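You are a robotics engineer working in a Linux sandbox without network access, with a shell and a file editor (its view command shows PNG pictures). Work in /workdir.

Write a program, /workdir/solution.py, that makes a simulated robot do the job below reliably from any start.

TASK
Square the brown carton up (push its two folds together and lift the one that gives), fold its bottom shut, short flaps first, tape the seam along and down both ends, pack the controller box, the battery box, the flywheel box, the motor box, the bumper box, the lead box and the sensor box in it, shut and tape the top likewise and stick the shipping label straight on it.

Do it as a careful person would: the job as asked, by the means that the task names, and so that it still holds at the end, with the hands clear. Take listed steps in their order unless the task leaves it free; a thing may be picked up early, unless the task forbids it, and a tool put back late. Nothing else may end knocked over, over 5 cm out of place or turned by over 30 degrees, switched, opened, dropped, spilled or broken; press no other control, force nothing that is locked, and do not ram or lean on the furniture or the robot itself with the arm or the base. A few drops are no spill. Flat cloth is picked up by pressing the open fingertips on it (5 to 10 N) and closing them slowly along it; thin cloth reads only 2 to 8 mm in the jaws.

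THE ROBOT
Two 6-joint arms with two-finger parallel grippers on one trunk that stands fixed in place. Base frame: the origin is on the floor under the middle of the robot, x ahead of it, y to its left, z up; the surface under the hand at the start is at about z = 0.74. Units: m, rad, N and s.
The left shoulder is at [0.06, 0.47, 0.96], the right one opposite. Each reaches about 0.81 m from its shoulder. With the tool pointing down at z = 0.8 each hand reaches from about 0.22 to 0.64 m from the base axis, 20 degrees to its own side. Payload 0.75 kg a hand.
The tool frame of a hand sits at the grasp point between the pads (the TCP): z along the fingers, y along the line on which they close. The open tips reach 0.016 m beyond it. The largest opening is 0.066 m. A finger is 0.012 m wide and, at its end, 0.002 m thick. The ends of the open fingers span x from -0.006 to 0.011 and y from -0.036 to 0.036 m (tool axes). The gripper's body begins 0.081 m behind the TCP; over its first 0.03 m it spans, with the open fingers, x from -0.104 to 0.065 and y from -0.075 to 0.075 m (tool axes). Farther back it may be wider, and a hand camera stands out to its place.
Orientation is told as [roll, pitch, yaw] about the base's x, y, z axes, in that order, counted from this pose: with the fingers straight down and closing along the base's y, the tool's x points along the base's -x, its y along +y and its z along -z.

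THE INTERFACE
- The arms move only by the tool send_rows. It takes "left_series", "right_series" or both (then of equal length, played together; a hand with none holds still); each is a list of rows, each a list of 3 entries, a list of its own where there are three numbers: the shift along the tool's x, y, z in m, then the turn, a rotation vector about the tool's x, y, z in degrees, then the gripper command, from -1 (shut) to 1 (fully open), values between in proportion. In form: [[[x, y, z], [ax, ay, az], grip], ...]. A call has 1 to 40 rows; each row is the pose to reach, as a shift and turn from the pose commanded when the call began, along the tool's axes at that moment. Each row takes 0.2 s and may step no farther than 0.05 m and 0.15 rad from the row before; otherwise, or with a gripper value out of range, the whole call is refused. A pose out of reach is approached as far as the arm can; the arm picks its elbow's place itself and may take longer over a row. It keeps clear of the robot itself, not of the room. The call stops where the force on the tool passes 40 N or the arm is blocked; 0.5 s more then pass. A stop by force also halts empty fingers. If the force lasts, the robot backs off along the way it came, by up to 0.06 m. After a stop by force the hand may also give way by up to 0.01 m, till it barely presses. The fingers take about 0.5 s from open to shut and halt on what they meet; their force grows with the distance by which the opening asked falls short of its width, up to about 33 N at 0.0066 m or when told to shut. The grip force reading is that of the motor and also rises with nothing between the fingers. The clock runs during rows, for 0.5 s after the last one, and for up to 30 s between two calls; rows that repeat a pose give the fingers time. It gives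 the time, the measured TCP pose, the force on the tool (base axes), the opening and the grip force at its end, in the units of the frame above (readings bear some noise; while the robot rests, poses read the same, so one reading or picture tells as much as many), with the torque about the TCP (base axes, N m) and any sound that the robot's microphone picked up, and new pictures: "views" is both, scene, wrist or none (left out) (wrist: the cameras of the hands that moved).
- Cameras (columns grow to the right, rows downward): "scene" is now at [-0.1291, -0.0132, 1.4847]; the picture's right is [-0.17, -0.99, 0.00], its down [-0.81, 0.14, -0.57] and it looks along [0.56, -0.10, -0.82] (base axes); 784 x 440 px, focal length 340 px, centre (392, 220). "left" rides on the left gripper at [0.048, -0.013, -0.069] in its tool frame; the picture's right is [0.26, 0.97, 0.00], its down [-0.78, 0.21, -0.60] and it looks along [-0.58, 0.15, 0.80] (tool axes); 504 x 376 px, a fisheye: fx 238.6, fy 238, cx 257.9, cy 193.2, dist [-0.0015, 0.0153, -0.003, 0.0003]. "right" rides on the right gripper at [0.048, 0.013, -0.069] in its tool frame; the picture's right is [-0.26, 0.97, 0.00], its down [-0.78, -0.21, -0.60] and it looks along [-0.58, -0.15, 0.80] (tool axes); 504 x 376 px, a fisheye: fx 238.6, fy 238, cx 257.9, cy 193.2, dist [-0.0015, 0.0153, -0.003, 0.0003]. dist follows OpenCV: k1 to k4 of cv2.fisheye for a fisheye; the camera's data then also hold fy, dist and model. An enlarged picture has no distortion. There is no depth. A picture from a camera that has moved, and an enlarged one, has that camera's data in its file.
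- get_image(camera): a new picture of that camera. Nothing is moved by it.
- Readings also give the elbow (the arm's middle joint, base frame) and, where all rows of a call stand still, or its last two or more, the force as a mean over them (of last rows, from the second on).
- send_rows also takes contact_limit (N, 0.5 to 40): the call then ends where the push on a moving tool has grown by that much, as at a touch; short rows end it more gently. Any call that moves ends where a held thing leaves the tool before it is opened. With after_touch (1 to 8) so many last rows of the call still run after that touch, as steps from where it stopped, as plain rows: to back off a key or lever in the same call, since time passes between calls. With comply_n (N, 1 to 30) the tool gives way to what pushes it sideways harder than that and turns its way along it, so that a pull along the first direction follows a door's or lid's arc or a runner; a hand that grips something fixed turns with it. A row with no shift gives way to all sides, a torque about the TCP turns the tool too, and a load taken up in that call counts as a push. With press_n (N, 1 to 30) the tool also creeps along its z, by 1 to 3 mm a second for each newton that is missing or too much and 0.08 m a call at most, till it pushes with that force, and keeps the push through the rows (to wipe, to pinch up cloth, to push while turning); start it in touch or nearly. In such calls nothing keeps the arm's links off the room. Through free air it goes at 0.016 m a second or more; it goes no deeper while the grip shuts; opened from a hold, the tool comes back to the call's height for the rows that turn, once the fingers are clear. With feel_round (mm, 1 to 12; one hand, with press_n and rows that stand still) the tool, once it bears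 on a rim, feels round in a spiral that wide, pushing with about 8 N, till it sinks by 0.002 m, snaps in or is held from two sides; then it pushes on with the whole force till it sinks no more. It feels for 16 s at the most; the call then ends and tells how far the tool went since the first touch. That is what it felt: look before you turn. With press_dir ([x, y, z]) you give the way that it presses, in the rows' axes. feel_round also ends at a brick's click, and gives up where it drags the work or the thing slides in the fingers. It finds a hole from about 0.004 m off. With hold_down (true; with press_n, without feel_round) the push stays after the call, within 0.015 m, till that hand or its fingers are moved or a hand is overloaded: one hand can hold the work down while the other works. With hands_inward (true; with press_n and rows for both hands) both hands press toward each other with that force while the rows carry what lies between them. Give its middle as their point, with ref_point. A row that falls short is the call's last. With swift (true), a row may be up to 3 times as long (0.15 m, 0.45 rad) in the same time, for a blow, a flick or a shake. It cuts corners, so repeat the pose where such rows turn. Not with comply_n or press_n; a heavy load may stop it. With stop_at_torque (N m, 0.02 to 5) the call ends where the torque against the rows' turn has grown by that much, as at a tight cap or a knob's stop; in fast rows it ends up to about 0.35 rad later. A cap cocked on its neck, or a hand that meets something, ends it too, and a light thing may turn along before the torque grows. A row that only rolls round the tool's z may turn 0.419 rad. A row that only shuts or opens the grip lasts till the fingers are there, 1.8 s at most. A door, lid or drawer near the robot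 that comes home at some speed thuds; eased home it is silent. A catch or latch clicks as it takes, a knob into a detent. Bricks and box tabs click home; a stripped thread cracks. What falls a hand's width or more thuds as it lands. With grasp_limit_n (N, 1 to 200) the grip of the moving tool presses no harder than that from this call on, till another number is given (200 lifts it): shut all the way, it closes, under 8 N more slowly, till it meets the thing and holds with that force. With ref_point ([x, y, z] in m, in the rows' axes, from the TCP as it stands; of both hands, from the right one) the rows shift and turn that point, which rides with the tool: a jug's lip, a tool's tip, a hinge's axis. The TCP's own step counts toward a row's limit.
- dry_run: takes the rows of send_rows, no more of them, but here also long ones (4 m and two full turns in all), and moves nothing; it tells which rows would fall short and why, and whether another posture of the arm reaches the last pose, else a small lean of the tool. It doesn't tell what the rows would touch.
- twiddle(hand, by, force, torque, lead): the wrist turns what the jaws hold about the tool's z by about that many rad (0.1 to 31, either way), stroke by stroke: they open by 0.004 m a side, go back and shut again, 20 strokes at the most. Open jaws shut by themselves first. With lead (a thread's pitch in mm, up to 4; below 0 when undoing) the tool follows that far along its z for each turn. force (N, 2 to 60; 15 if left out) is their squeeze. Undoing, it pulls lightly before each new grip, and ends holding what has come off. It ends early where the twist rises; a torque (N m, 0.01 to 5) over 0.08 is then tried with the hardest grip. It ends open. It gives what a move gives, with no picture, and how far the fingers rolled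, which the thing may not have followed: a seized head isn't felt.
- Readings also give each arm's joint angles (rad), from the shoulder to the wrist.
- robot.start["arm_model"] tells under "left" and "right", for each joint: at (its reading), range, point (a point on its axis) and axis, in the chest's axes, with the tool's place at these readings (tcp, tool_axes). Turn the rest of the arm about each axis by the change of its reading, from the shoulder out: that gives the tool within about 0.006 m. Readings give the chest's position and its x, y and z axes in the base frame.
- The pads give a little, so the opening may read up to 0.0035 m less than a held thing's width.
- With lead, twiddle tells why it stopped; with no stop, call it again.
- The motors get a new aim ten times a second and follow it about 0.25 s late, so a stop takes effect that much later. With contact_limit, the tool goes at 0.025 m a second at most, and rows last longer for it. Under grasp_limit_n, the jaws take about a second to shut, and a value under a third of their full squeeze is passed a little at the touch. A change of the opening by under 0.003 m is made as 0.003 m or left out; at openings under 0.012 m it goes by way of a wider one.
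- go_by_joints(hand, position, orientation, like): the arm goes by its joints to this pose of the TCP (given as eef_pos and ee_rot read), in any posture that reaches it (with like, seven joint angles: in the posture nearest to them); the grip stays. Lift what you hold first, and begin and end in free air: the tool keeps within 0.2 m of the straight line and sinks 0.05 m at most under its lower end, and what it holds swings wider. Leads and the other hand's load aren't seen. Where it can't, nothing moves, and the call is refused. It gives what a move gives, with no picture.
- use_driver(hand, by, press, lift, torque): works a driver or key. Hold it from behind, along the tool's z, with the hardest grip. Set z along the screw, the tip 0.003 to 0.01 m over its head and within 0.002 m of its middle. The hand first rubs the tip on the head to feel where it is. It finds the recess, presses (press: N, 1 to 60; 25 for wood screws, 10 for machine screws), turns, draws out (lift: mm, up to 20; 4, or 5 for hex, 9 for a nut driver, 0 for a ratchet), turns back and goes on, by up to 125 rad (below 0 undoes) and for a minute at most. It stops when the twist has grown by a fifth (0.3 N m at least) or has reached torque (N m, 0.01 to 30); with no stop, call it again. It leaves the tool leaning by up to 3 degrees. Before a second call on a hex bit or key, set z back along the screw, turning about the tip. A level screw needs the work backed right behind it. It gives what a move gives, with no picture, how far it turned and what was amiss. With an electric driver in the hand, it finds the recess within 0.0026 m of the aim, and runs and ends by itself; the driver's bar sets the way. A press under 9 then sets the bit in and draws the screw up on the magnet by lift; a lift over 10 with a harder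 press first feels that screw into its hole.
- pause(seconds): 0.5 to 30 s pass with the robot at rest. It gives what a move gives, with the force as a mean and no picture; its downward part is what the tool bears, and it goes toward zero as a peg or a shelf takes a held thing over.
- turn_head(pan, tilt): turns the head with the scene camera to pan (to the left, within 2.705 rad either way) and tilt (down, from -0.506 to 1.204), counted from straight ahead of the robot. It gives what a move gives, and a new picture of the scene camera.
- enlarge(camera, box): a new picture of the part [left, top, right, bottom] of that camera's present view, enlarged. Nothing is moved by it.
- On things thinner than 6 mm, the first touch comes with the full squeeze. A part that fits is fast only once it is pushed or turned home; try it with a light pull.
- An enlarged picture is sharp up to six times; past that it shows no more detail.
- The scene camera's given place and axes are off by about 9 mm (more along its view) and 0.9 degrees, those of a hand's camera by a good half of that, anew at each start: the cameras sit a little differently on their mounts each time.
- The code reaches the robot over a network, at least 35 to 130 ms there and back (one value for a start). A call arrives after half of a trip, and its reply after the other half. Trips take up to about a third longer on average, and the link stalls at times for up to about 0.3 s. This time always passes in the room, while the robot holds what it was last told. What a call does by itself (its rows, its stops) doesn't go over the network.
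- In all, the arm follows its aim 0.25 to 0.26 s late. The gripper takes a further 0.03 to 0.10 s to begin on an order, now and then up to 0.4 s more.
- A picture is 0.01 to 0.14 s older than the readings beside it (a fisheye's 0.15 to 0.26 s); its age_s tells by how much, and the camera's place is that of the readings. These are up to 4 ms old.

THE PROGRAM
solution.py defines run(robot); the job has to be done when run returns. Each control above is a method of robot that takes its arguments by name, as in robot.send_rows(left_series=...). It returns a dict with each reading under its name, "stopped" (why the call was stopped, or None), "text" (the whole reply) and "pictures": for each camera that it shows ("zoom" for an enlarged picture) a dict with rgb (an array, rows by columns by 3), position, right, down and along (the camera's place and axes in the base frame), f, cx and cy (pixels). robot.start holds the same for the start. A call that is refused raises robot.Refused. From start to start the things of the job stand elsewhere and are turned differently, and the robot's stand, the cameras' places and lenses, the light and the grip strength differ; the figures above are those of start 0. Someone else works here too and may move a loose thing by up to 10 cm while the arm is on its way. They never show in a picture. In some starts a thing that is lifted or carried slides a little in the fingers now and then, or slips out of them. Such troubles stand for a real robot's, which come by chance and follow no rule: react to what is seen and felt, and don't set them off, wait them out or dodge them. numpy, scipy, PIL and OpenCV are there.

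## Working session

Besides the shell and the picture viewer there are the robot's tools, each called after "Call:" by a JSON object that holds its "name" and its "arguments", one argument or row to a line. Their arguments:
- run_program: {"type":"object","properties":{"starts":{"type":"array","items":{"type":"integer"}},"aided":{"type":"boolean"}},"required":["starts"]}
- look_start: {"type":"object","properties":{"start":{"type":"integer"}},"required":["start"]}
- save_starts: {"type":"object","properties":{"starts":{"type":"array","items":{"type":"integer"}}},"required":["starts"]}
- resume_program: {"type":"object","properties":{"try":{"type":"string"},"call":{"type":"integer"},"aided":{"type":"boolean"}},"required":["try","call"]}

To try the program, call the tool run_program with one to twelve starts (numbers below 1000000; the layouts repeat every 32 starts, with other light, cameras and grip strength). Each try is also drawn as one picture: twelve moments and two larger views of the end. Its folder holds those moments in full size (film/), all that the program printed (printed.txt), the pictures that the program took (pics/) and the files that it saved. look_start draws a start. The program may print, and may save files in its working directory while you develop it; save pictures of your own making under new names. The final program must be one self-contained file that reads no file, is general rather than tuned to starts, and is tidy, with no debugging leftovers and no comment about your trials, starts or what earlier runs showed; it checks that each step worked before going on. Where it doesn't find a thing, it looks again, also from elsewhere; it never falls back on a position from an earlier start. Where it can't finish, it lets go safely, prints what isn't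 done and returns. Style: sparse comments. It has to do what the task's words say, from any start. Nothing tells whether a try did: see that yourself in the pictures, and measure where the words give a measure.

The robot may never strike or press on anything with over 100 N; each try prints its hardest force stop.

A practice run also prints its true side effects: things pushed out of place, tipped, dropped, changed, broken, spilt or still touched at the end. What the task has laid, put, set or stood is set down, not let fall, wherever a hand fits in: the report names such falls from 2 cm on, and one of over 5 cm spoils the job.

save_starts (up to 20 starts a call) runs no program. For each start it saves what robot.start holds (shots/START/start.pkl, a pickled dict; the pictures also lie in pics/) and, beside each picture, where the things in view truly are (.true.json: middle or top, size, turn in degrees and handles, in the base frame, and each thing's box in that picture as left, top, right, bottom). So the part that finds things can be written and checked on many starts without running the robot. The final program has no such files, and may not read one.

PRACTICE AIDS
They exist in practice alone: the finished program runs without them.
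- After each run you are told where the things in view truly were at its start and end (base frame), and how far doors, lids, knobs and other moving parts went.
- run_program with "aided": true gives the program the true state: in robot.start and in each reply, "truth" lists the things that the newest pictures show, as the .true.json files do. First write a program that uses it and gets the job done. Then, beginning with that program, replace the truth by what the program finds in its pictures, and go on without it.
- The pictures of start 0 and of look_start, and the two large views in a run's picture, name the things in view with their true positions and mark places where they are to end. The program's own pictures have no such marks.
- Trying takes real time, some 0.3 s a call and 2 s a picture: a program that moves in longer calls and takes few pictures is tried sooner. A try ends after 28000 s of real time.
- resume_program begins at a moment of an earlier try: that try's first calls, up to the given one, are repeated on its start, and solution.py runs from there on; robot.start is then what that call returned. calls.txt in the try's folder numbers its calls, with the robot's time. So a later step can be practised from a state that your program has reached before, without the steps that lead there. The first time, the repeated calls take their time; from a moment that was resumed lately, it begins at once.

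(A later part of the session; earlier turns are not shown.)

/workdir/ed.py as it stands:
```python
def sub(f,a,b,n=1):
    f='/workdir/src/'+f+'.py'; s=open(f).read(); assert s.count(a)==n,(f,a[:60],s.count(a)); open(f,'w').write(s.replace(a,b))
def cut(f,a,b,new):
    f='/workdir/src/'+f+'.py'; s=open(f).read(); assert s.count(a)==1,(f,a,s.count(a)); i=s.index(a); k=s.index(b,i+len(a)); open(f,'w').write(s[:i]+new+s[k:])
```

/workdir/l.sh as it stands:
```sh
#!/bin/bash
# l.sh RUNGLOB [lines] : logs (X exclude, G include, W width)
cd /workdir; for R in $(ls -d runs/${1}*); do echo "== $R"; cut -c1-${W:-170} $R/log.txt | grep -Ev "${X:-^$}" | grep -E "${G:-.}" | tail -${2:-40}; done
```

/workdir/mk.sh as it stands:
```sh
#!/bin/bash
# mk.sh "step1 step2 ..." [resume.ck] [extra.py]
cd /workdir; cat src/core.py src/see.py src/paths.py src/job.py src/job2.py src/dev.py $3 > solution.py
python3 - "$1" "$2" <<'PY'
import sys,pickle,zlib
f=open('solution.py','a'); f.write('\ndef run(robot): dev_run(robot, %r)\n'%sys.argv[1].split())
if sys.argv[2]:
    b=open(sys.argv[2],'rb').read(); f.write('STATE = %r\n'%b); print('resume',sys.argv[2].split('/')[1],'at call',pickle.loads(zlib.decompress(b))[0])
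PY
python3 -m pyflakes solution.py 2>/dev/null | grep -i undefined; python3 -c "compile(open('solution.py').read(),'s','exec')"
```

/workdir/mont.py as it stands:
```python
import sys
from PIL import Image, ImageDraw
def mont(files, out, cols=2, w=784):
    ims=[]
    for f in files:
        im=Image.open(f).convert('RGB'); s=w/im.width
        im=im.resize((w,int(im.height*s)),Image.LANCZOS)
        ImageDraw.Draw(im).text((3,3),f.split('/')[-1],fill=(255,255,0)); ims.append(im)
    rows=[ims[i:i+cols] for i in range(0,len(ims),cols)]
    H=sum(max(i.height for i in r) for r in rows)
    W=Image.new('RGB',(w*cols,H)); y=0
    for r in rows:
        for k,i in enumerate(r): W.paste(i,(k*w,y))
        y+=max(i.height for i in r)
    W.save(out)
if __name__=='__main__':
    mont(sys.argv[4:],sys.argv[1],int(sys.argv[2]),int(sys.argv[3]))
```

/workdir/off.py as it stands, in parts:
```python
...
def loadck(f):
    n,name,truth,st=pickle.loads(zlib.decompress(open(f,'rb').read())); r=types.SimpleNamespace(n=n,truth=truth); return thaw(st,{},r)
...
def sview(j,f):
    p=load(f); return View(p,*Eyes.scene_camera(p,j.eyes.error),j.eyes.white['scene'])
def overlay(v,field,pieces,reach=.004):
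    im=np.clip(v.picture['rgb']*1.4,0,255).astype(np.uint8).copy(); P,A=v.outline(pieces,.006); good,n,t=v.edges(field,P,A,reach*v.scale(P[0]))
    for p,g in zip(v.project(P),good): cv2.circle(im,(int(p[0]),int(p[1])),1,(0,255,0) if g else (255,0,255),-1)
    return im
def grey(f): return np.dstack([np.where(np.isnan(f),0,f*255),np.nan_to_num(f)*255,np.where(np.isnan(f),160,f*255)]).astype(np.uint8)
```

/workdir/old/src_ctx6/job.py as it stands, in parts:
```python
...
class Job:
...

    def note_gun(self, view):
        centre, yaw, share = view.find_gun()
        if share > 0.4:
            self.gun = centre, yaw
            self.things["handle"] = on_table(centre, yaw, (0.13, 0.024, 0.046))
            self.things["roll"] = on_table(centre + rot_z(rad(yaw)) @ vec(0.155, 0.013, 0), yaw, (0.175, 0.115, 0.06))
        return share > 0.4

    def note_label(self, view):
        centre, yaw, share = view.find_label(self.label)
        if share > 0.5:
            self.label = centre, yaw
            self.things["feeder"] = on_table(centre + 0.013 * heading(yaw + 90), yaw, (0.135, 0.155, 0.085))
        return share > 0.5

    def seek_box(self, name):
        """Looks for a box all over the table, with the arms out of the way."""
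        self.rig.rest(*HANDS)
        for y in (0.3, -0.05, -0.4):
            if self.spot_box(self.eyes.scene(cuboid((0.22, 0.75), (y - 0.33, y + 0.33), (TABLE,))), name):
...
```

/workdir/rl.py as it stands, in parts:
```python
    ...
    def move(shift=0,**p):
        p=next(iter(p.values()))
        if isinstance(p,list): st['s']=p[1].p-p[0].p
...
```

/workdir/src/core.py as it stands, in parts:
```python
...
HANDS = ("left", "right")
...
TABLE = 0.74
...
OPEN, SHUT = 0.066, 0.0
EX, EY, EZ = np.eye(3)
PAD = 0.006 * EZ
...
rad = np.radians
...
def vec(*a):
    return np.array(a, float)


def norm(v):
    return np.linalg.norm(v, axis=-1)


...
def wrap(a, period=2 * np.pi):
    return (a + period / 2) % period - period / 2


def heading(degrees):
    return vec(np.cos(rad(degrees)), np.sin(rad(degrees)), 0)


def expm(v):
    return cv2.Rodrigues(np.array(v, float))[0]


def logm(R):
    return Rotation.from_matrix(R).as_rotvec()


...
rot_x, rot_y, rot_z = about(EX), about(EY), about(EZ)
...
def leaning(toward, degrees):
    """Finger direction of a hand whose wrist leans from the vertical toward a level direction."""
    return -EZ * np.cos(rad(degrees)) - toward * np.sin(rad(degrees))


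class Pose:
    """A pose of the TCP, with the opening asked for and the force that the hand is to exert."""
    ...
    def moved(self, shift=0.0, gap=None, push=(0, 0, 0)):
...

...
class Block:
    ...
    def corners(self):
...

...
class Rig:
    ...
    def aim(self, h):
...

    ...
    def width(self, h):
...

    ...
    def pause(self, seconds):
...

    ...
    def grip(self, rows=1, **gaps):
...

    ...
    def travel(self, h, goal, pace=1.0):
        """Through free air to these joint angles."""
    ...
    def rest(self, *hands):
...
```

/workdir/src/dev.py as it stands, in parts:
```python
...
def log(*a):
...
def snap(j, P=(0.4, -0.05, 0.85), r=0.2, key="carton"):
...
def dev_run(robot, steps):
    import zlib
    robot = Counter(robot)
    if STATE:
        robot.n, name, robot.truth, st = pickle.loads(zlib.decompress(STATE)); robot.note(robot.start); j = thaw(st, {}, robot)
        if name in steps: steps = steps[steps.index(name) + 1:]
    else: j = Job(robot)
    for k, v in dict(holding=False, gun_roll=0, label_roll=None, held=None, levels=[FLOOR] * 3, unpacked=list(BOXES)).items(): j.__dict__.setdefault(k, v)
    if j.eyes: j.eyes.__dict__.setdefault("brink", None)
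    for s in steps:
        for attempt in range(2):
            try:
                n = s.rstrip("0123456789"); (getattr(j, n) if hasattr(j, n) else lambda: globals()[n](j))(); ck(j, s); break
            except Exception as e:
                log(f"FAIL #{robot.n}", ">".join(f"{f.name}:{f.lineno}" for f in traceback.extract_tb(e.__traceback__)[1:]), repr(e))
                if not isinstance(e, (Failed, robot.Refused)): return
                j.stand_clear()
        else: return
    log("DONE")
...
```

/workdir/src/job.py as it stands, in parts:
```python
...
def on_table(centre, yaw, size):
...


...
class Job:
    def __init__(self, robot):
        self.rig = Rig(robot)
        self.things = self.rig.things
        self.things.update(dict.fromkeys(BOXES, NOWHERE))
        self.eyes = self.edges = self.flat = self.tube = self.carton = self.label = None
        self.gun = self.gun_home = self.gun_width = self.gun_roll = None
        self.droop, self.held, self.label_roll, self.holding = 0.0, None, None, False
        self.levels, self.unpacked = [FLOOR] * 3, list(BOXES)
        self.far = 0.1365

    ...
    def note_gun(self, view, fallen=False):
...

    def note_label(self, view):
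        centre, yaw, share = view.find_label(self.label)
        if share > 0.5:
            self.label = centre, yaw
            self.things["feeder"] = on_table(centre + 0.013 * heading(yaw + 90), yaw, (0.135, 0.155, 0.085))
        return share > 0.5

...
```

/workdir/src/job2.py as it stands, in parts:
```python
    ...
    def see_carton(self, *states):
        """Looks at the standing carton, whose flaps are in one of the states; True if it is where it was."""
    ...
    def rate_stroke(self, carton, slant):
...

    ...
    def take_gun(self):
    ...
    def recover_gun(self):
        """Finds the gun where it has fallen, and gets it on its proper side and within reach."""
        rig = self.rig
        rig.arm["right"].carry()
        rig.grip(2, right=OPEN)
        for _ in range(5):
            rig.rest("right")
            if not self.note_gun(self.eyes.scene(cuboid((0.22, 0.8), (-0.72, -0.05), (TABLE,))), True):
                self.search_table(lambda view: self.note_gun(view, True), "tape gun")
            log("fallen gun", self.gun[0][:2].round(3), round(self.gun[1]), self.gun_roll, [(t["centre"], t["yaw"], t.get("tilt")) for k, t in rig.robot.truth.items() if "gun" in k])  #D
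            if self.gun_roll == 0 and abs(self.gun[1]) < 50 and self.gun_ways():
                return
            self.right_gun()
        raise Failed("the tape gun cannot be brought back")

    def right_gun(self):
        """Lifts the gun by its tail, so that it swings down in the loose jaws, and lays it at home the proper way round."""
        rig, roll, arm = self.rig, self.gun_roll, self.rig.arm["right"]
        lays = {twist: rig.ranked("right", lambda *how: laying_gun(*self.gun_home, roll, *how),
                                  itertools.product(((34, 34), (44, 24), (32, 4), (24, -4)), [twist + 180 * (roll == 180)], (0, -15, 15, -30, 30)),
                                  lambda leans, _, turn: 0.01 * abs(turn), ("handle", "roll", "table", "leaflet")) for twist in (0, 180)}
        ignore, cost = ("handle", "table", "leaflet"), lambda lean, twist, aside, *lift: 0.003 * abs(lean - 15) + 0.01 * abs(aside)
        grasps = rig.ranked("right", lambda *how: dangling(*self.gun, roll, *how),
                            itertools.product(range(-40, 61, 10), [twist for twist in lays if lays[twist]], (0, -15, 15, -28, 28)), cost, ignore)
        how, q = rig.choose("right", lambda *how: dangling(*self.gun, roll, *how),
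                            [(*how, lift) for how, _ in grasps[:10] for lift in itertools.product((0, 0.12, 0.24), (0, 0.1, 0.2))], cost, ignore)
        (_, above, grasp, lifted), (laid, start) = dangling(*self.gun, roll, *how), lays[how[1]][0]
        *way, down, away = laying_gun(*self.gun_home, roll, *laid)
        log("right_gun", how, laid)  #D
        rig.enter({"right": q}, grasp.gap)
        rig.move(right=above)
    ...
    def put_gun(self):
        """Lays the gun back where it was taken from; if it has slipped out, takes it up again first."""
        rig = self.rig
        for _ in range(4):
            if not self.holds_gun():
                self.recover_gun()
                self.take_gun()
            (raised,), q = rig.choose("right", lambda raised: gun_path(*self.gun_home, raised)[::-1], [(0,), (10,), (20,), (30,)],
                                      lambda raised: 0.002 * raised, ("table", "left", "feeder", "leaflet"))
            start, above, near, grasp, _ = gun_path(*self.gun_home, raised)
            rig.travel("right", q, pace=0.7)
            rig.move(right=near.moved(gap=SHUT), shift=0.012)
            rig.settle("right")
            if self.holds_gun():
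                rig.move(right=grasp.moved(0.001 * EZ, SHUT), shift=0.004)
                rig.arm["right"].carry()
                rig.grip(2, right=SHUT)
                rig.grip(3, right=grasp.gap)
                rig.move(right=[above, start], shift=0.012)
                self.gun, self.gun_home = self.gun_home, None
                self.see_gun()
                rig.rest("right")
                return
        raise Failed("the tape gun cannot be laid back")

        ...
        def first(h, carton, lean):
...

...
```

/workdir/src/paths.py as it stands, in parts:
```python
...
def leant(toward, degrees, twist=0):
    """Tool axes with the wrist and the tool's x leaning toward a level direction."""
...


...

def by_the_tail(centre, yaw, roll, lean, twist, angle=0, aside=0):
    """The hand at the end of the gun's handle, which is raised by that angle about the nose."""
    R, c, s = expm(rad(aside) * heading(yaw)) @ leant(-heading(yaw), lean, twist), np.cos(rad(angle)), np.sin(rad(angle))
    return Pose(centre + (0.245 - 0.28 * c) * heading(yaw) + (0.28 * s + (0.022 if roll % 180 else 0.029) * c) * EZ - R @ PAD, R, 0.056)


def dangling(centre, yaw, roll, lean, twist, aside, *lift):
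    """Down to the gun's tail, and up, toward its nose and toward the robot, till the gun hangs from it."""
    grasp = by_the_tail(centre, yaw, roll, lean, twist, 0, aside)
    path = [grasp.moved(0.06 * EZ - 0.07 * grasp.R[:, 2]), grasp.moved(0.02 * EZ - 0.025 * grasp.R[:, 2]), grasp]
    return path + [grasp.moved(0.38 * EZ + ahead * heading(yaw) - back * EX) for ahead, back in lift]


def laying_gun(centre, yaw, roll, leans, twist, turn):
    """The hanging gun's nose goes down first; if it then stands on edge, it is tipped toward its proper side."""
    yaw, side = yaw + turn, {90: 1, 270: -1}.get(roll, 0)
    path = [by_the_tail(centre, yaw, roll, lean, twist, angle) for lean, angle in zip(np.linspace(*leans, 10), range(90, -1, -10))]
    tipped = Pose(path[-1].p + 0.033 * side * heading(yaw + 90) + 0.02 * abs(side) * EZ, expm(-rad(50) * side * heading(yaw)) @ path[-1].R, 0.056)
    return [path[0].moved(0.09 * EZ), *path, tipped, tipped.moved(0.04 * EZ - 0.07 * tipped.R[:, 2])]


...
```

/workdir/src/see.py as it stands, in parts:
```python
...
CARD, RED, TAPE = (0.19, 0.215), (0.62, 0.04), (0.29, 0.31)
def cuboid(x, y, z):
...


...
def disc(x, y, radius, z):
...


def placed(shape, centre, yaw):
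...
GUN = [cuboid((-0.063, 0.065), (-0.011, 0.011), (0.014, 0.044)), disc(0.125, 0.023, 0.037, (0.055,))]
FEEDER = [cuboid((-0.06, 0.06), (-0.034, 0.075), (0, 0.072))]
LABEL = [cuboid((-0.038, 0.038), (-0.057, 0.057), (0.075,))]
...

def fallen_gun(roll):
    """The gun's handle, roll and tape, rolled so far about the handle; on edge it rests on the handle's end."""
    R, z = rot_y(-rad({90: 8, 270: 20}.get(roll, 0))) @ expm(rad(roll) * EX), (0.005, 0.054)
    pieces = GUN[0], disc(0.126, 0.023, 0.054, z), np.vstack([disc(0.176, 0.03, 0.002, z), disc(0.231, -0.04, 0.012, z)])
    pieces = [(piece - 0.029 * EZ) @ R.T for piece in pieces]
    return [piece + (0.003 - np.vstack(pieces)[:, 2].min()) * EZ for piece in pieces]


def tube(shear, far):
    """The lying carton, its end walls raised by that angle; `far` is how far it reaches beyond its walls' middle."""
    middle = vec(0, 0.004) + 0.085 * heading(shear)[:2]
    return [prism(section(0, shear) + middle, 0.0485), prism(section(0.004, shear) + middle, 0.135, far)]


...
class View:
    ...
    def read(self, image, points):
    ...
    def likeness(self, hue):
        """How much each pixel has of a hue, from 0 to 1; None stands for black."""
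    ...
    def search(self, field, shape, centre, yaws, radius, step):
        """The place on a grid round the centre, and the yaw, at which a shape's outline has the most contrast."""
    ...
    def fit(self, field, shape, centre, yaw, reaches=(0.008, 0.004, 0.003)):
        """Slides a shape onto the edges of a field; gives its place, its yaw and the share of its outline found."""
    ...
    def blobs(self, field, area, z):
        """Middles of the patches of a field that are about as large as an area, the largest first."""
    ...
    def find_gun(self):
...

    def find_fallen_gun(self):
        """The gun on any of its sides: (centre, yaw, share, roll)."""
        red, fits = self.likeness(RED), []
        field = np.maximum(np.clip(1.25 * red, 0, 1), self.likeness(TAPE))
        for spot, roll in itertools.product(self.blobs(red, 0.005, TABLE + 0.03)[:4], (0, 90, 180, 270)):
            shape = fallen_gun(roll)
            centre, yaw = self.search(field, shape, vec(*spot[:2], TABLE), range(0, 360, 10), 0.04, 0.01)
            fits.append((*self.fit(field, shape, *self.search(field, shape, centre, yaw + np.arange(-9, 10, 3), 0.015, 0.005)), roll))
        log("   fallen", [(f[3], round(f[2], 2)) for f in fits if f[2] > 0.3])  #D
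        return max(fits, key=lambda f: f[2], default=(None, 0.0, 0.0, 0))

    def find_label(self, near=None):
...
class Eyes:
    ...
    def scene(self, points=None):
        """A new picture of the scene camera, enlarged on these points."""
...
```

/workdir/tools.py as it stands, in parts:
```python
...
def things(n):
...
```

```bash
cd /workdir && grep -n "gun_home\|see_gun\|note_gun" src/job.py src/job2.py | cut -c1-150; sed -n '/    def see_gun/,/    def gun_ways/p' src/job2.py; sed -n '/    def search_table/,/^    def [a-z_]*(/p' src/job.py; sed -n '/    def stand_clear/,$p' src/job2.py
```

```text
src/job.py:69:        self.gun = self.gun_home = self.gun_width = self.gun_roll = None
src/job.py:130:        self.note_gun(right)
src/job.py:143:    def note_gun(self, view, fallen=False):
src/job2.py:324:    def see_gun(self):
src/job2.py:327:        if not (was and self.note_gun(self.eyes.scene(on_table(was[0] + 0.08 * heading(was[1]), 0, (0.5, 0.5, 0.06)).corners()))):
src/job2.py:328:            self.search_table(self.note_gun, "tape gun")
src/job2.py:349:        self.see_gun()
src/job2.py:378:            self.see_gun()
src/job2.py:385:            if not self.see_gun():
src/job2.py:394:                self.gun_home, self.gun_width = self.gun_home or (centre, yaw), rig.width("right")
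src/job2.py:412:            if not self.note_gun(self.eyes.scene(cuboid((0.22, 0.8), (-0.72, -0.05), (TABLE,))), True):
src/job2.py:413:                self.search_table(lambda view: self.note_gun(view, True), "tape gun")
src/job2.py:423:        lays = {twist: rig.ranked("right", lambda *how: laying_gun(*self.gun_home, roll, *how),
src/job2.py:432:        *way, down, away = laying_gun(*self.gun_home, roll, *laid)
src/job2.py:463:            (raised,), q = rig.choose("right", lambda raised: gun_path(*self.gun_home, raised)[::-1], [(0,), (10,), (20,), (30,)],
src/job2.py:465:            start, above, near, grasp, _ = gun_path(*self.gun_home, raised)
src/job2.py:475:                self.gun, self.gun_home = self.gun_home, None
src/job2.py:476:                self.see_gun()
src/job2.py:563:        if self.gun_home:
src/job2.py:869:                       lambda: self.gun_home and self.put_gun(), lambda: rig.rest("left"), lambda: rig.rest("right")):
    def see_gun(self):
        """Looks at the lying tape gun; True if it is where it was."""
        was = self.gun
        if not (was and self.note_gun(self.eyes.scene(on_table(was[0] + 0.08 * heading(was[1]), 0, (0.5, 0.5, 0.06)).corners()))):
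            self.search_table(self.note_gun, "tape gun")
            return False
        cmp_gun(self.rig, *self.gun, 1)  #D
        return norm(self.gun[0] - was[0]) < 0.008 and abs(self.gun[1] - was[1]) < 5

    def rate_stroke(self, carton, slant):
        path = [rolling(carton, *place) for part in tape_stroke(carton, slant) for place in part]
        return self.rig.rate("right", path, ("carton", "handle", "roll", "table", "left"), [1])

    def can_tape(self, centre, axis, score=1.5):
        rig, arm, carton = self.rig, self.rig.arm["right"], Carton(centre, axis, self.carton.rim, CLOSED)
        self.things["carton"] = carton.block()
        arm.carry(*GUN_LOAD)
        can = self.rate_stroke(carton, 28)[0] > score and rig.rate("left", [straddling(carton)], ("carton", "right"))[0] > score
        arm.carry()
        can = can and bool(self.gun_ways())
        self.place(self.carton)
        return can

    def taping_station(self):
        """The place nearest to the usual one where the carton can be taped, with the gun and the feeder where they are."""
        self.see_gun()
        (at, axis), offs = self.station("tape"), cuboid(range(-2, 5), range(-2, 7), range(-2, 3))
        tools = [self.things[k] for k in ("handle", "roll", "feeder") if k in self.things]
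        places = [(at + 0.013 * off * (1, 1, 0), axis + 3 * off[2]) for off in sorted(offs, key=norm)]
        for play in (1, 0.5, 0):
            for centre, turned in places:
                if (min(tool.distance(centre) for tool in tools) > 0.17 and self.can_tape(centre, turned, 1.75)
                        and all(self.can_tape(centre + play * 0.01 * way, turned + play * 3 * turn)
                                for way, turn in ((EX, 1), (-EX, -1), (EY, 1), (-EY, -1)))):
                    log("station", centre, turned, play)  #D
                    return centre, turned
        raise Failed("there is no room for taping the carton")

    def bring_to_tape(self):
        """Moves the carton till the arms can tape it."""
        for within in (0.012, 0.008, 0.006):
            if not self.can_tape(self.carton.centre, self.carton.axis, 1.65):
                (self.drag if self.carton.angles[1] < 30 else self.shove)(*self.taping_station(), within)

    def holds_gun(self):
        return 0.017 < self.rig.width("right") < 0.032

    def gun_ways(self):
    def search_table(self, found, what):
        """Looks all over the table, with the arms out of the way and then with the hands' cameras."""
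        self.unhand()
        self.rig.rest(*HANDS)
        for y in (0.3, -0.05, -0.4):
            if found(self.eyes.scene(cuboid((0.22, 0.8), (y - 0.33, y + 0.33), (TABLE,)))):
                return
        for h, x, y in (("left", 0.45, 0.3), ("left", 0.55, 0.05), ("right", 0.55, -0.15), ("right", 0.45, -0.4)):
            seen = found(self.eyes.peer(h, vec(x, y, TABLE), vec(0.2, 0, -1), 0.4, (0.25, 0.38)))
            self.rig.rest(h)
            if seen:
                return
        raise Failed(f"the {what} is not to be seen")

    def seek_lost(self):
    def stand_clear(self):
        """Puts down what the hands hold and takes them out of the way, as far as that can be done."""
        rig = self.rig

        def leave(h):
            if rig.clearance(h, rig.joints(h)[None])[0] < 0.01:
                if not len(rig.arm[h].load):
                    rig.grip(2, **{h: max(rig.width(h), 0.03)})
                rig.withdraw(h)

        self.holding = False
        for h in HANDS:
            rig.arm[h].lose(rig.joints(h))
        for action in (lambda: leave("right"), lambda: leave("left"), lambda: self.held and self.put(),
                       lambda: self.gun_home and self.put_gun(), lambda: rig.rest("left"), lambda: rig.rest("right")):
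            with contextlib.suppress(Failed, rig.robot.Refused):
                action()


STEPS = (("calibrating the cameras", Job.calibrate), ("finding the things", Job.survey), ("making room", Job.clear),
         ("squaring the carton", Job.square), ("standing it up", Job.stand_up),
         ("shutting and taping its bottom", Job.tape_bottom), ("turning it round", Job.turn_round), ("taping the other end", Job.tape_bottom),
         ("laying it down", Job.lay_down), ("standing it upright", Job.turn_upright), ("packing the boxes", Job.pack),
         ("shutting and taping its top", Job.tape_top), ("turning it round", Job.turn_round), ("taping the other end", Job.tape_top),
         ("sticking the label on", Job.stick_label), ("pressing it down", Job.press_label))


def run(robot):
    job = Job(robot)
    for done, (_, step) in enumerate(STEPS):
        for _ in range(2):
            try:
                step(job)
                break
            except (Failed, robot.Refused) as trouble:
                print(f"Trouble: {trouble}.")
                job.stand_clear()
        else:
            print("Not done: " + ", ".join(what for what, _ in STEPS[done:]) + ".")
            return
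    print("The carton is packed, taped and labelled.")
```

```bash
cd /workdir && python3 - <<'E'
from ed import *
sub('job2','''                self.gun_home, self.gun_width = self.gun_home or (centre, yaw), rig.width("right")
''','''                if not (self.gun_out or self.gun_home and norm(centre - self.gun_home[0]) < 0.025):
                    self.gun_home = centre, yaw
                self.gun_out, self.gun_width = True, rig.width("right")
''')
sub('job2','''                self.gun, self.gun_home = self.gun_home, None
                self.see_gun()
                rig.rest("right")
                return
''','''                rig.rest("right")
                centre, yaw = self.gun_home
                if self.look_for_gun(centre, yaw) and norm(self.gun[0] - centre) < 0.022 and abs(self.gun[1] - yaw) < 15:
                    self.gun_out = False
                    return
''')
sub('job2','''        """Lays the gun back where it was taken from; if it has slipped out, takes it up again first."""
        rig = self.rig
        for _ in range(4):''','''        """Lays the gun back where it was taken from; if it has slipped out or lies askew, takes it up again."""
        rig = self.rig
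        for _ in range(5):''')
sub('job2','''    def see_gun(self):''','''    def look_for_gun(self, centre, yaw):
        return self.note_gun(self.eyes.scene(on_table(centre + 0.08 * heading(yaw), 0, (0.5, 0.5, 0.06)).corners()))

    def see_gun(self):''')
sub('job2','''self.note_gun(self.eyes.scene(on_table(was[0] + 0.08 * heading(was[1]), 0, (0.5, 0.5, 0.06)).corners()))):''','''self.look_for_gun(*was)):''')
sub('job2','''        if self.gun_home:
            self.put_gun()''','''        if self.gun_out:
            self.put_gun()''')
sub('job2','lambda: self.gun_home and self.put_gun()','lambda: self.gun_out and self.put_gun()')
sub('job','self.label_roll, self.holding = 0.0, None, None, False','self.label_roll = 0.0, None, None\n        self.holding = self.gun_out = False')
sub('dev','dict(holding=False,','dict(gun_out=False, holding=False,')
E
cat > x_drop.py <<'E'
def gun_truth(j):
    t = j.rig.robot.truth.get("red tape gun"); return t and (t["centre"], t["handles"][0], t["yaw"], t.get("tilt"))
def drop(j):
    rig = j.rig; j.ndrop = getattr(j, "ndrop", 0) + 1; k = (j.ndrop + DROP0) % 6
    rig.rest(*HANDS); j.see_carton(); j.take_gun()
    score, q, slant = max([(*j.rate_stroke(j.carton, slant), slant) for slant in (16, 22, 28, 36, 44)], key=lambda r: r[0] - 0.008 * r[2])
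    a = rig.aim("right"); rig.travel("right", q, pace=0.7); b = rig.aim("right")
    f = (1.0, 0.7, 0.45, 0.9, 0.8, 0.55)[k]
    if f < 1: rig.move(right=Pose(a.p + f * (b.p - a.p) + 0.08 * EZ * np.sin(np.pi * f), expm(f * logm(b.R @ a.R.T)) @ a.R, SHUT), shift=0.015)
    rig.grip(8, right=OPEN); rig.pause(1)
    snap(j, (0.5, -0.4, 0.8), 0.3, None); log("DROPPED", f, gun_truth(j))
    j.put_gun(); snap(j, (0.5, -0.4, 0.8), 0.3, None); log("BACK", gun_truth(j), "t", rig.last["t"])
DROP0 = -1
E
./mk.sh "turn_round2 drop1 drop2 drop3 drop4 drop5 drop6" runs/109_start10/turn_round2.ck x_drop.py
```

```text
resume 109_start10 at call 843
```

Call:
{"name": "resume_program", "arguments": {
  "try": "109_start10",
  "call": 843,
  "aided": true
}}

```text
start 10: the program ran to its end; ended at 1855 s after 81 calls; force stops 0; side effects: none; picture: runs/111_start10/film.png
truly, at the start (base frame, m): controller box middle [0.331, 0.225, 0.752], turned 4.0 degrees; brown carton inside top [0.303, -0.098, 0.828], turned -88.0 degrees; battery box middle [0.578, 0.265, 0.756], turned -28.0 degrees; flywheel box middle [0.529, 0.17, 0.75], turned 3.0 degrees; motor box middle [0.449, 0.078, 0.759], turned 107.0 degrees; bumper box middle [0.642, 0.117, 0.754], turned -50.0 degrees; lead box middle [0.639, -0.069, 0.753], turned 34.0 degrees; sensor box middle [0.345, 0.116, 0.751], turned 118.0 degrees; shipping label middle [0.708, -0.419, 0.815], turned -99.0 degrees; brown carton left wall middle [0.346, -0.062, 0.749], turned to 2.0 degrees (shut 90.0, open 0.0); brown carton left bottom flap middle [0.257, -0.064, 0.749], turned to 0.0 degrees (shut 90.0, open 0.0); brown carton front bottom flap middle [0.254, -0.1, 0.742], turned to 0.0 degrees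 (shut 90.0, open 0.0); brown carton back wall middle [0.353, -0.267, 0.752], turned to 178.0 degrees (shut 90.0, open 0.0); brown carton left top flap middle [0.436, -0.059, 0.749], turned to 0.0 degrees (shut 90.0, open 0.0); brown carton front top flap middle [0.441, -0.094, 0.742], turned to 0.0 degrees (shut 90.0, open 0.0); brown carton back bottom flap middle [0.259, -0.269, 0.752], turned to 0.0 degrees (shut 90.0, open 0.0)
truly, at the end (base frame, m): brown carton middle [0.468, -0.099, 0.792], turned -54.0 degrees; shipping label middle [0.708, -0.419, 0.815], turned -99.0 degrees; red tape gun middle [0.551, -0.382, 0.827], turned 128.0 degrees; brown carton right top flap middle [0.444, -0.21, 0.839], turned to 89.9 degrees (shut 90.0, open 0.0); brown carton right wall middle [0.468, -0.246, 0.792], turned to 92.0 degrees (shut 90.0, open 0.0); brown carton back top flap middle [0.359, -0.171, 0.843], turned to 90.1 degrees (shut 90.0, open 0.0)
truly, parts that move: brown carton left wall turns from 90 (shut) to 0 (open) degrees: 2 at the start, 2 to 92 on the way, 92 at the end; brown carton left bottom flap turns from 90 (shut) to 0 (open) degrees: 0 at the start, 0 to 0 on the way, 0 at the end; brown carton front bottom flap turns from 90 (shut) to 0 (open) degrees: 0 at the start, 0 to 0 on the way, 0 at the end; brown carton back wall turns from 90 (shut) to 0 (open) degrees: 178 at the start, 88 to 178 on the way, 88 at the end; brown carton left top flap turns from 90 (shut) to 0 (open) degrees: 0 at the start, 0 to 89.9 on the way, 89.9 at the end; brown carton front top flap turns from 90 (shut) to 0 (open) degrees: 0 at the start, 0 to 90.2 on the way, 90.2 at the end; brown carton back bottom flap turns from 90 (shut) to 0 (open) degrees: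 0 at the start, 0 to 0 on the way, 0 at the end; brown carton right top flap turns from 90 (shut) to 0 (open) degrees: 89.9 at the start, 89.9 to 89.9 on the way, 89.9 at the end
```

```bash
cd /workdir && X='gun share|carton|^gun #|^CK' W=160 ./l.sh 111 70
```

```text
== runs/111_start10
DROPPED 1.0 ([0.551, -0.382, 0.827], [0.582, -0.42, 0.908], 128.0, 90)
   fallen []
   fallen []
   fallen []
   fallen []
   fallen []
   fallen []
   fallen []
   fallen []
FAIL #880 <lambda>:2679>drop:2698>put_gun:2118>recover_gun:2070>search_table:1431 Failed('the tape gun is not to be seen')
   fallen []
   fallen []
   fallen []
   fallen []
   fallen []
   fallen []
   fallen [(90, np.float64(0.31))]
   fallen []
FAIL #903 <lambda>:2679>drop:2691>take_gun:2060 Failed('the tape gun cannot be taken up')
   fallen []
   fallen []
   fallen []
   fallen []
   fallen []
   fallen []
   fallen [(90, np.float64(0.31))]
   fallen []
```

```bash
cd /workdir && ls runs/111_start10/pics/*.png | sed 's/.*pics.//' | sort -n | head -20 | tr '\n' ' '; python3 mont.py /tmp/a.png 2 700 $(ls runs/111_start10/pics/*zoom.png | sort -t/ -k4 -n | sed -n '4,5p')
```

```text
909_zoom.png 910_zoom.png 911_zoom.png 915_zoom.png 925_zoom.png 931_zoom.png 932_zoom.png 933_zoom.png 934_zoom.png 936_left.png 939_left.png 942_right.png 945_right.png 950_zoom.png 953_zoom.png 954_zoom.png 955_zoom.png 957_left.png 960_left.png 964_right.png 
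```

View /tmp/a.png

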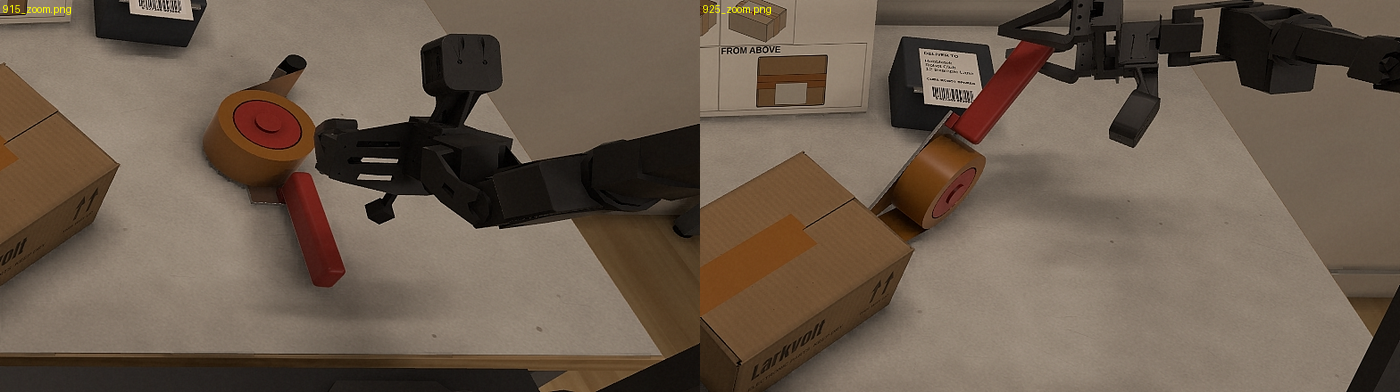

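```bash
cd /workdir && python3 - <<'E'
from ed import *
cut('see','def fallen_gun(roll):','    pieces = GUN[0]','''def fallen_gun(roll, pitch):
    """The gun's handle, roll and tape, as it rests rolled so far about the handle and with its nose raised so far."""
    R, z = rot_y(-rad(pitch)) @ expm(rad(roll) * EX), (0.005, 0.054)
''')
cut('see','    def find_fallen_gun(self):','        log("   fallen"','''    def find_fallen_gun(self):
        """The gun in any of the ways in which it can rest: (centre, yaw, share, rest)."""
        red, fits = self.likeness(RED), []
        field = np.maximum(np.clip(1.25 * red, 0, 1), self.likeness(TAPE))
        for rest in GUN_RESTS:
            shape = fallen_gun(*rest)
            for spot in self.blobs(red, 0.005, TABLE + shape[0][:, 2].mean())[:4]:
                centre, yaw = self.search(field, shape, vec(*spot[:2], TABLE), range(0, 360, 10), 0.06, 0.012)
                centre, yaw = self.search(field, shape, centre, yaw + np.arange(-9, 10, 3), 0.015, 0.005)
                fits.append((*self.fit(field, shape, centre, yaw), rest))
''')
sub('see','default=(None, 0.0, 0.0, 0))','default=(None, 0.0, 0.0, None))')
sub('see','FEEDER = [cuboid','GUN_RESTS = (0, 0), (90, 8), (180, 0), (270, 20), (270, -51)\nFEEDER = [cuboid')
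cut('job','    def note_gun(self, view, fallen=False):','    def note_label','''    def note_gun(self, view):
        centre, yaw, share = view.find_gun()
        if share > 0.4:
            self.gun = centre, yaw
            self.things["handle"] = on_table(centre, yaw, (0.13, 0.024, 0.046))
            self.things["roll"] = on_table(centre + rot_z(rad(yaw)) @ vec(0.155, 0.013, 0), yaw, (0.175, 0.115, 0.06))
        return share > 0.4

    def note_fallen_gun(self, view):
        centre, yaw, share, rest = view.find_fallen_gun()
        if share > 0.36:
            self.gun, self.gun_rest = (centre, wrap(yaw, 360)), rest
            handle, *others = fallen_gun(*rest)
            for name, piece in (("handle", handle), ("roll", np.vstack(others))):
                low, high = piece.min(0) * (1, 1, 0), piece.max(0)
                self.things[name] = on_table(centre + rot_z(rad(yaw)) @ (low + high) * (0.5, 0.5, 0), yaw, high - low)
        return share > 0.36

''')
sub('job','self.gun_roll','self.gun_rest')
sub('dev','gun_roll=0','gun_rest=None')
cut('paths','def by_the_tail(','    path = [grasp.moved(0.06','''def by_the_tail(tail, yaw, lean, twist, aside=0):
    R = expm(rad(aside) * heading(yaw)) @ leant(-heading(yaw), lean, twist)
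    return Pose(tail - R @ PAD, R, 0.056)


def dangling(centre, yaw, rest, lean, twist, aside, *lift):
    """Down to the gun's tail, and up, toward its nose and toward the robot, till the gun hangs from it."""
    tail = centre + fallen_gun(*rest)[0][:, 2].mean() * EZ - 0.036 * leaning(heading(yaw), 90 + rest[1])
    grasp = by_the_tail(tail, yaw, lean, twist, aside)
''')
sub('paths','grasp.moved(0.38 * EZ + ahead','grasp.moved((TABLE + 0.4 - tail[2]) * EZ + ahead')
sub('paths','''    path = [by_the_tail(centre, yaw, roll, lean, twist, angle) for lean, angle in zip(np.linspace(*leans, 10), range(90, -1, -10))]
''','''    nose, height = centre + 0.245 * heading(yaw), 0.022 if side else 0.029
    path = [by_the_tail(nose + np.cos(angle) * (height * EZ - 0.28 * heading(yaw)) + 0.28 * np.sin(angle) * EZ, yaw, lean, twist)
            for lean, angle in np.linspace((leans[0], np.pi / 2), (leans[1], 0), 10)]
''')
sub('job2','self.note_gun(self.eyes.scene(cuboid((0.22, 0.8), (-0.72, -0.05), (TABLE,))), True)','self.note_fallen_gun(self.eyes.scene(cuboid((0.22, 0.8), (-0.72, -0.05), (TABLE,))))')
sub('job2','lambda view: self.note_gun(view, True)','self.note_fallen_gun')
sub('job2','round(self.gun[1]), self.gun_roll,','round(self.gun[1]), self.gun_rest,')
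sub('job2','self.gun_roll == 0 and','self.gun_rest == (0, 0) and')
sub('job2','self.rig, self.gun_roll, self.rig.arm','self.rig, self.gun_rest[0], self.rig.arm')
sub('job2','dangling(*self.gun, roll, *how)','dangling(*self.gun, self.gun_rest, *how)',3)
E
grep -n "^def leaning" -A4 src/core.py; cat > /tmp/c2.py <<'E'
exec(open('/workdir/off.py').read())
log=print
from PIL import Image
j=loadck('runs/109_start10/turn_round2.ck'); v=sview(j,'runs/111_start10/pics/931_zoom.png')
t0=time.time(); print(j.note_fallen_gun(v),j.gun,j.gun_rest,time.time()-t0)
red=v.likeness(RED); field = np.maximum(np.clip(1.25 * red, 0, 1), v.likeness(TAPE))
Image.fromarray(np.hstack([overlay(v,field,placed(fallen_gun(*j.gun_rest),*j.gun)),grey(field)])).save('/tmp/a.png')
print(dangling(*j.gun,j.gun_rest,0,0,0)[2].tip)
E
python3 /tmp/c2.py
```

```text
88:def leaning(toward, degrees):
89-    """Finger direction of a hand whose wrist leans from the vertical toward a level direction."""
90-    return -EZ * np.cos(rad(degrees)) - toward * np.sin(rad(degrees))
91-
92-
   fallen []Traceback (most recent call last):
  File "/tmp/c2.py", line 5, in <module>
    t0=time.time(); print(j.note_fallen_gun(v),j.gun,j.gun_rest,time.time()-t0)
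                                                     ^^^^^^^^^^
AttributeError: 'Job' object has no attribute 'gun_rest'
```

View /tmp/a.png

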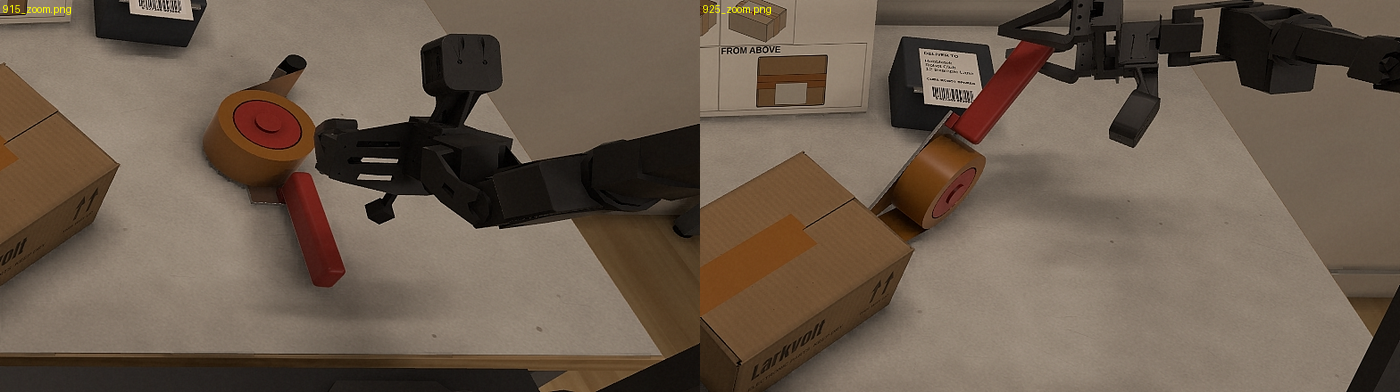

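```bash
cd /workdir && python3 - <<'E'
from ed import *
sub('paths','- 0.036 * leaning(heading(yaw), 90 + rest[1])','+ 0.036 * leaning(heading(yaw), 90 - rest[1])')
E
cat > /tmp/c2.py <<'E'
exec(open('/workdir/off.py').read())
log=print
from PIL import Image
j=loadck('runs/109_start10/turn_round2.ck'); v=sview(j,'runs/111_start10/pics/931_zoom.png')
red=v.likeness(RED); field = np.maximum(np.clip(1.25 * red, 0, 1), v.likeness(TAPE))
print(v.blobs(red,.005,.91))
Image.fromarray(np.hstack([overlay(v,field,placed(fallen_gun(270,-51),vec(.586,-.419,TABLE),128)),grey(field)])).save('/tmp/a.png')
print(fallen_gun(270,-51)[0].mean(0))
E
python3 /tmp/c2.py
```

```text
[array([ 0.543, -0.39 ,  0.91 ]), array([ 0.412, -0.32 ,  0.91 ])]
[ 0.001 -0.     0.169]
```

View /tmp/a.png

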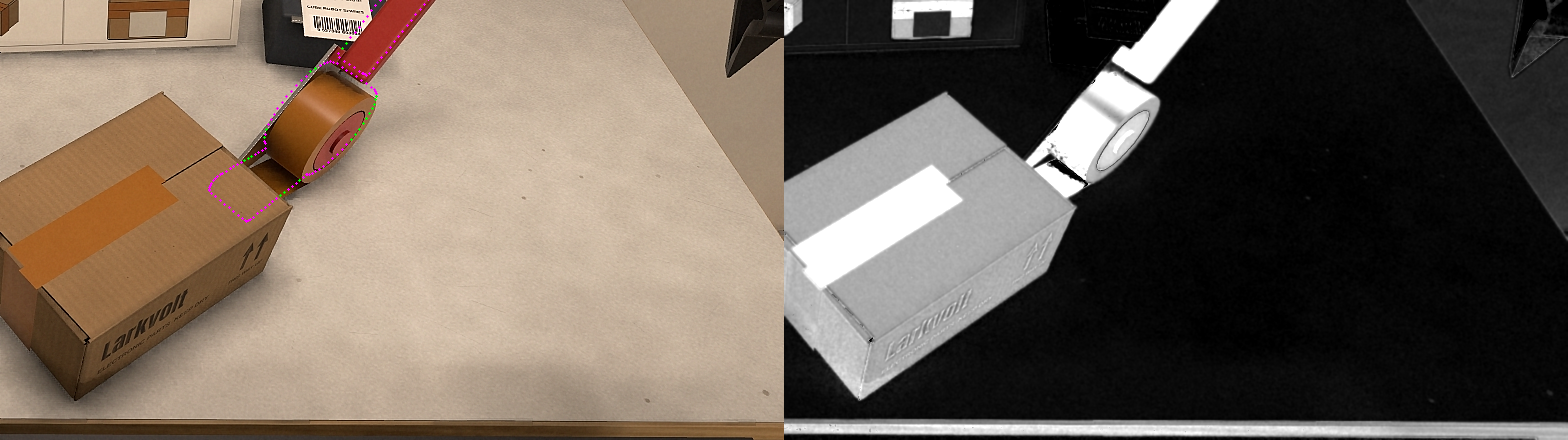

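```bash
cd /workdir && sed -n '/    def likeness/,/    def outline/p' src/see.py; sed -n '/    def search(/,/    def fit(/p' src/see.py; grep -n "fillConvexPoly\|fillPoly" src/*.py | cut -c1-170
```

```text
    def likeness(self, hue):
        """How much each pixel has of a hue, from 0 to 1; None stands for black."""
        if hue is None:
            return np.clip((0.68 - self.light) / 0.3, 0, 1) * np.clip((0.2 - norm(self.hue)) / 0.06, 0, 1)
        hue = np.array(hue, np.float32)
        share = self.hue @ hue / (hue @ hue)
        off = norm(self.hue - share[..., None] * hue) / (0.035 + 0.075 * norm(hue))
        fits = np.clip(2 - off, 0, 1) * np.clip((1.7 - share) / 0.25, 0, 1) * np.clip((self.light - 0.14) / 0.06, 0, 1)
        return np.clip(share, 0, 1) * fits

    def box_field(self, name):
        """The likeness to a box's colour. Card passes for a pale orange, which is left out."""
        field = self.likeness(BOXES[name][1])
        return cv2.dilate(np.clip((field - 0.62) / 0.22, 0, 1), np.ones((3, 3), np.uint8)) if name == "bumper" else field

    def card(self):
        """The likeness to card; NaN where something dark stands before it, and on the table's brown edge."""
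        dark = (self.light < 0.3) & (norm(self.hue) < 0.15)
        dark = cv2.morphologyEx(dark.astype(np.uint8), cv2.MORPH_OPEN, np.ones((9, 9), np.uint8))
        if self.brink is not None:
            (a, b, c), pic = self.brink @ camera_axes(self.picture), self.picture
            rows, columns = np.indices(dark.shape)
            dark[a * (columns - pic["cx"]) + b * (rows - pic["cy"]) + c * pic["f"] < 0] = 1
        return np.where(cv2.dilate(dark, np.ones((5, 5), np.uint8)), np.float32("nan"), self.likeness(CARD))

    def outline(self, pieces, spacing=0.005):
    def search(self, field, shape, centre, yaws, radius, step):
        """The place on a grid round the centre, and the yaw, at which a shape's outline has the most contrast."""
        grid = np.arange(-radius, radius + step / 2, step)
        shifts, width = cuboid(grid, grid, (0,)), max(2.0, 0.8 * step * self.scale(centre))
        total, known = (cv2.GaussianBlur(k.astype(np.float32), (0, 0), width / 2) for k in (np.nan_to_num(field), np.isfinite(field)))
        field, best = np.where(known > 0.3, total / np.maximum(known, 0.3), np.nan), (-9.0,)
        for yaw in yaws:
            points, along = self.outline(placed(shape, centre, yaw), max(0.006, 1.2 * step))
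            normal, pixels = self.normals(points, along)[1] * width, self.project(points + shifts[:, None])
            score = np.nan_to_num(self.sample(field, pixels - normal) - self.sample(field, pixels + normal)).mean(1)
            best = max(best, (score.max(), centre + shifts[score.argmax()], yaw), key=lambda b: b[0])
        return best[1:]

    def fit(self, field, shape, centre, yaw, reaches=(0.008, 0.004, 0.003)):
src/see.py:288:            return field[cv2.fillConvexPoly(np.zeros(field.shape, np.uint8), cv2.convexHull(np.int32(pixels)), 1) > 0].sum()
```

```bash
cd /workdir && python3 - <<'E'
from ed import *
sub('see','np.maximum(np.clip(1.25 * red, 0, 1), self.likeness(TAPE))','np.clip(np.maximum(1.25 * red, (self.likeness(TAPE) - 0.68) / 0.2), 0, 1)')
sub('job2','cuboid((0.22, 0.8), (-0.72, -0.05), (TABLE,))','cuboid((0.25, 0.72), (-0.7, -0.1), (TABLE, TABLE + 0.22))')
E
cat > /tmp/c2.py <<'E'
exec(open('/workdir/off.py').read())
log=print
j=loadck('runs/109_start10/turn_round2.ck')
for f in ['runs/111_start10/pics/%d_zoom.png'%k for k in (931,925,934)]+['runs/110_start10/pics/%d_zoom.png'%k for k in (931,)]:
    if os.path.exists(f): v=sview(j,f); print(f,v.find_fallen_gun())
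j=loadck('runs/109_start8/turn_round2.ck'); v=sview(j,'runs/109_start8/pics/1115_zoom.png'); print(v.find_fallen_gun())
E
sed -i '1a import os' /tmp/c2.py; python3 /tmp/c2.py;  ./mk.sh "turn_round2 drop1 drop2 drop3 drop4 drop5 drop6" runs/109_start10/turn_round2.ck x_drop.py
```

```text
   fallen [((90, 8), np.float64(0.34)), ((90, 8), np.float64(0.31)), ((270, 20), np.float64(0.3))]
runs/111_start10/pics/931_zoom.png (array([ 0.721, -0.503,  0.74 ]), np.float64(139.03951647801807), np.float64(0.34030306524544124), (90, 8))
   fallen [((90, 8), np.float64(0.34)), ((270, -51), np.float64(0.3))]
runs/111_start10/pics/925_zoom.png (array([ 0.799, -0.569,  0.74 ]), np.float64(138.87953603349618), np.float64(0.3373898408087391), (90, 8))
   fallen [((270, 20), np.float64(0.32))]
runs/111_start10/pics/934_zoom.png (array([ 0.678, -0.463,  0.74 ]), np.float64(147.00643801946575), np.float64(0.3223107591244874), (270, 20))
   fallen [((270, 20), np.float64(0.4)), ((270, 20), np.float64(0.42))]
(array([ 0.71 , -0.527,  0.74 ]), np.float64(128.00121783697801), np.float64(0.4177767251959691), (270, 20))
resume 109_start10 at call 843
```

```bash
cd /workdir && python3 - <<'E'
from ed import *
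cut('see','def fallen_gun(roll, pitch):','def tube(shear','''def fallen_gun(roll, pitch, height):
    """The gun's handle, roll and tape: rolled about the handle, with the nose raised, and with the handle's middle so high."""
    R, z = rot_y(-rad(pitch)) @ expm(rad(roll) * EX), (0.005, 0.054)
    pieces = GUN[0], disc(0.126, 0.023, 0.054, z), np.vstack([disc(0.176, 0.03, 0.002, z), disc(0.231, -0.04, 0.012, z)])
    return [(piece - 0.029 * EZ) @ R.T + height * EZ for piece in pieces]


''')
sub('see','GUN_RESTS = (0, 0), (90, 8), (180, 0), (270, 20), (270, -51)','GUN_RESTS = (0, 0, 0.029), (90, 8, 0.02), (180, 0, 0.031), (270, 20, 0.032), (270, -48, 0.168)')
sub('see','TABLE + shape[0][:, 2].mean())','TABLE + rest[2])')
sub('paths','fallen_gun(*rest)[0][:, 2].mean() * EZ','rest[2] * EZ')
sub('job2','self.gun_rest == (0, 0) and','self.gun_rest == GUN_RESTS[0] and')
E
cat > /tmp/c2.py <<'E'
exec(open('/workdir/off.py').read())
from PIL import Image
j=loadck('runs/109_start10/turn_round2.ck'); ims=[]
for f,box in ((925,(200,0,540,300)),(934,(130,0,470,300))):
  v=sview(j,'runs/111_start10/pics/%d_zoom.png'%f)
  red=v.likeness(RED); field = np.maximum(np.clip(1.25 * red, 0, 1), v.likeness(TAPE)); shape=fallen_gun(*GUN_RESTS[4])
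  c,y,s=v.fit(field,shape,vec(.586,-.419,TABLE),128); print(c,y,s)
  for im in (overlay(v,field,placed(shape,c,y)),grey(np.clip(np.maximum(1.25 * red, (v.likeness(TAPE) - 0.68) / 0.2), 0, 1))): ims.append(im[box[1]:box[3],box[0]:box[2]])
Image.fromarray(np.hstack(ims)).save('/tmp/a.png')
E
python3 /tmp/c2.py
```

```text
[ 0.575 -0.417  0.74 ] 129.30841217215203 0.5260403688143936
[ 0.575 -0.417  0.74 ] 129.55039743735898 0.5397033753984174
```

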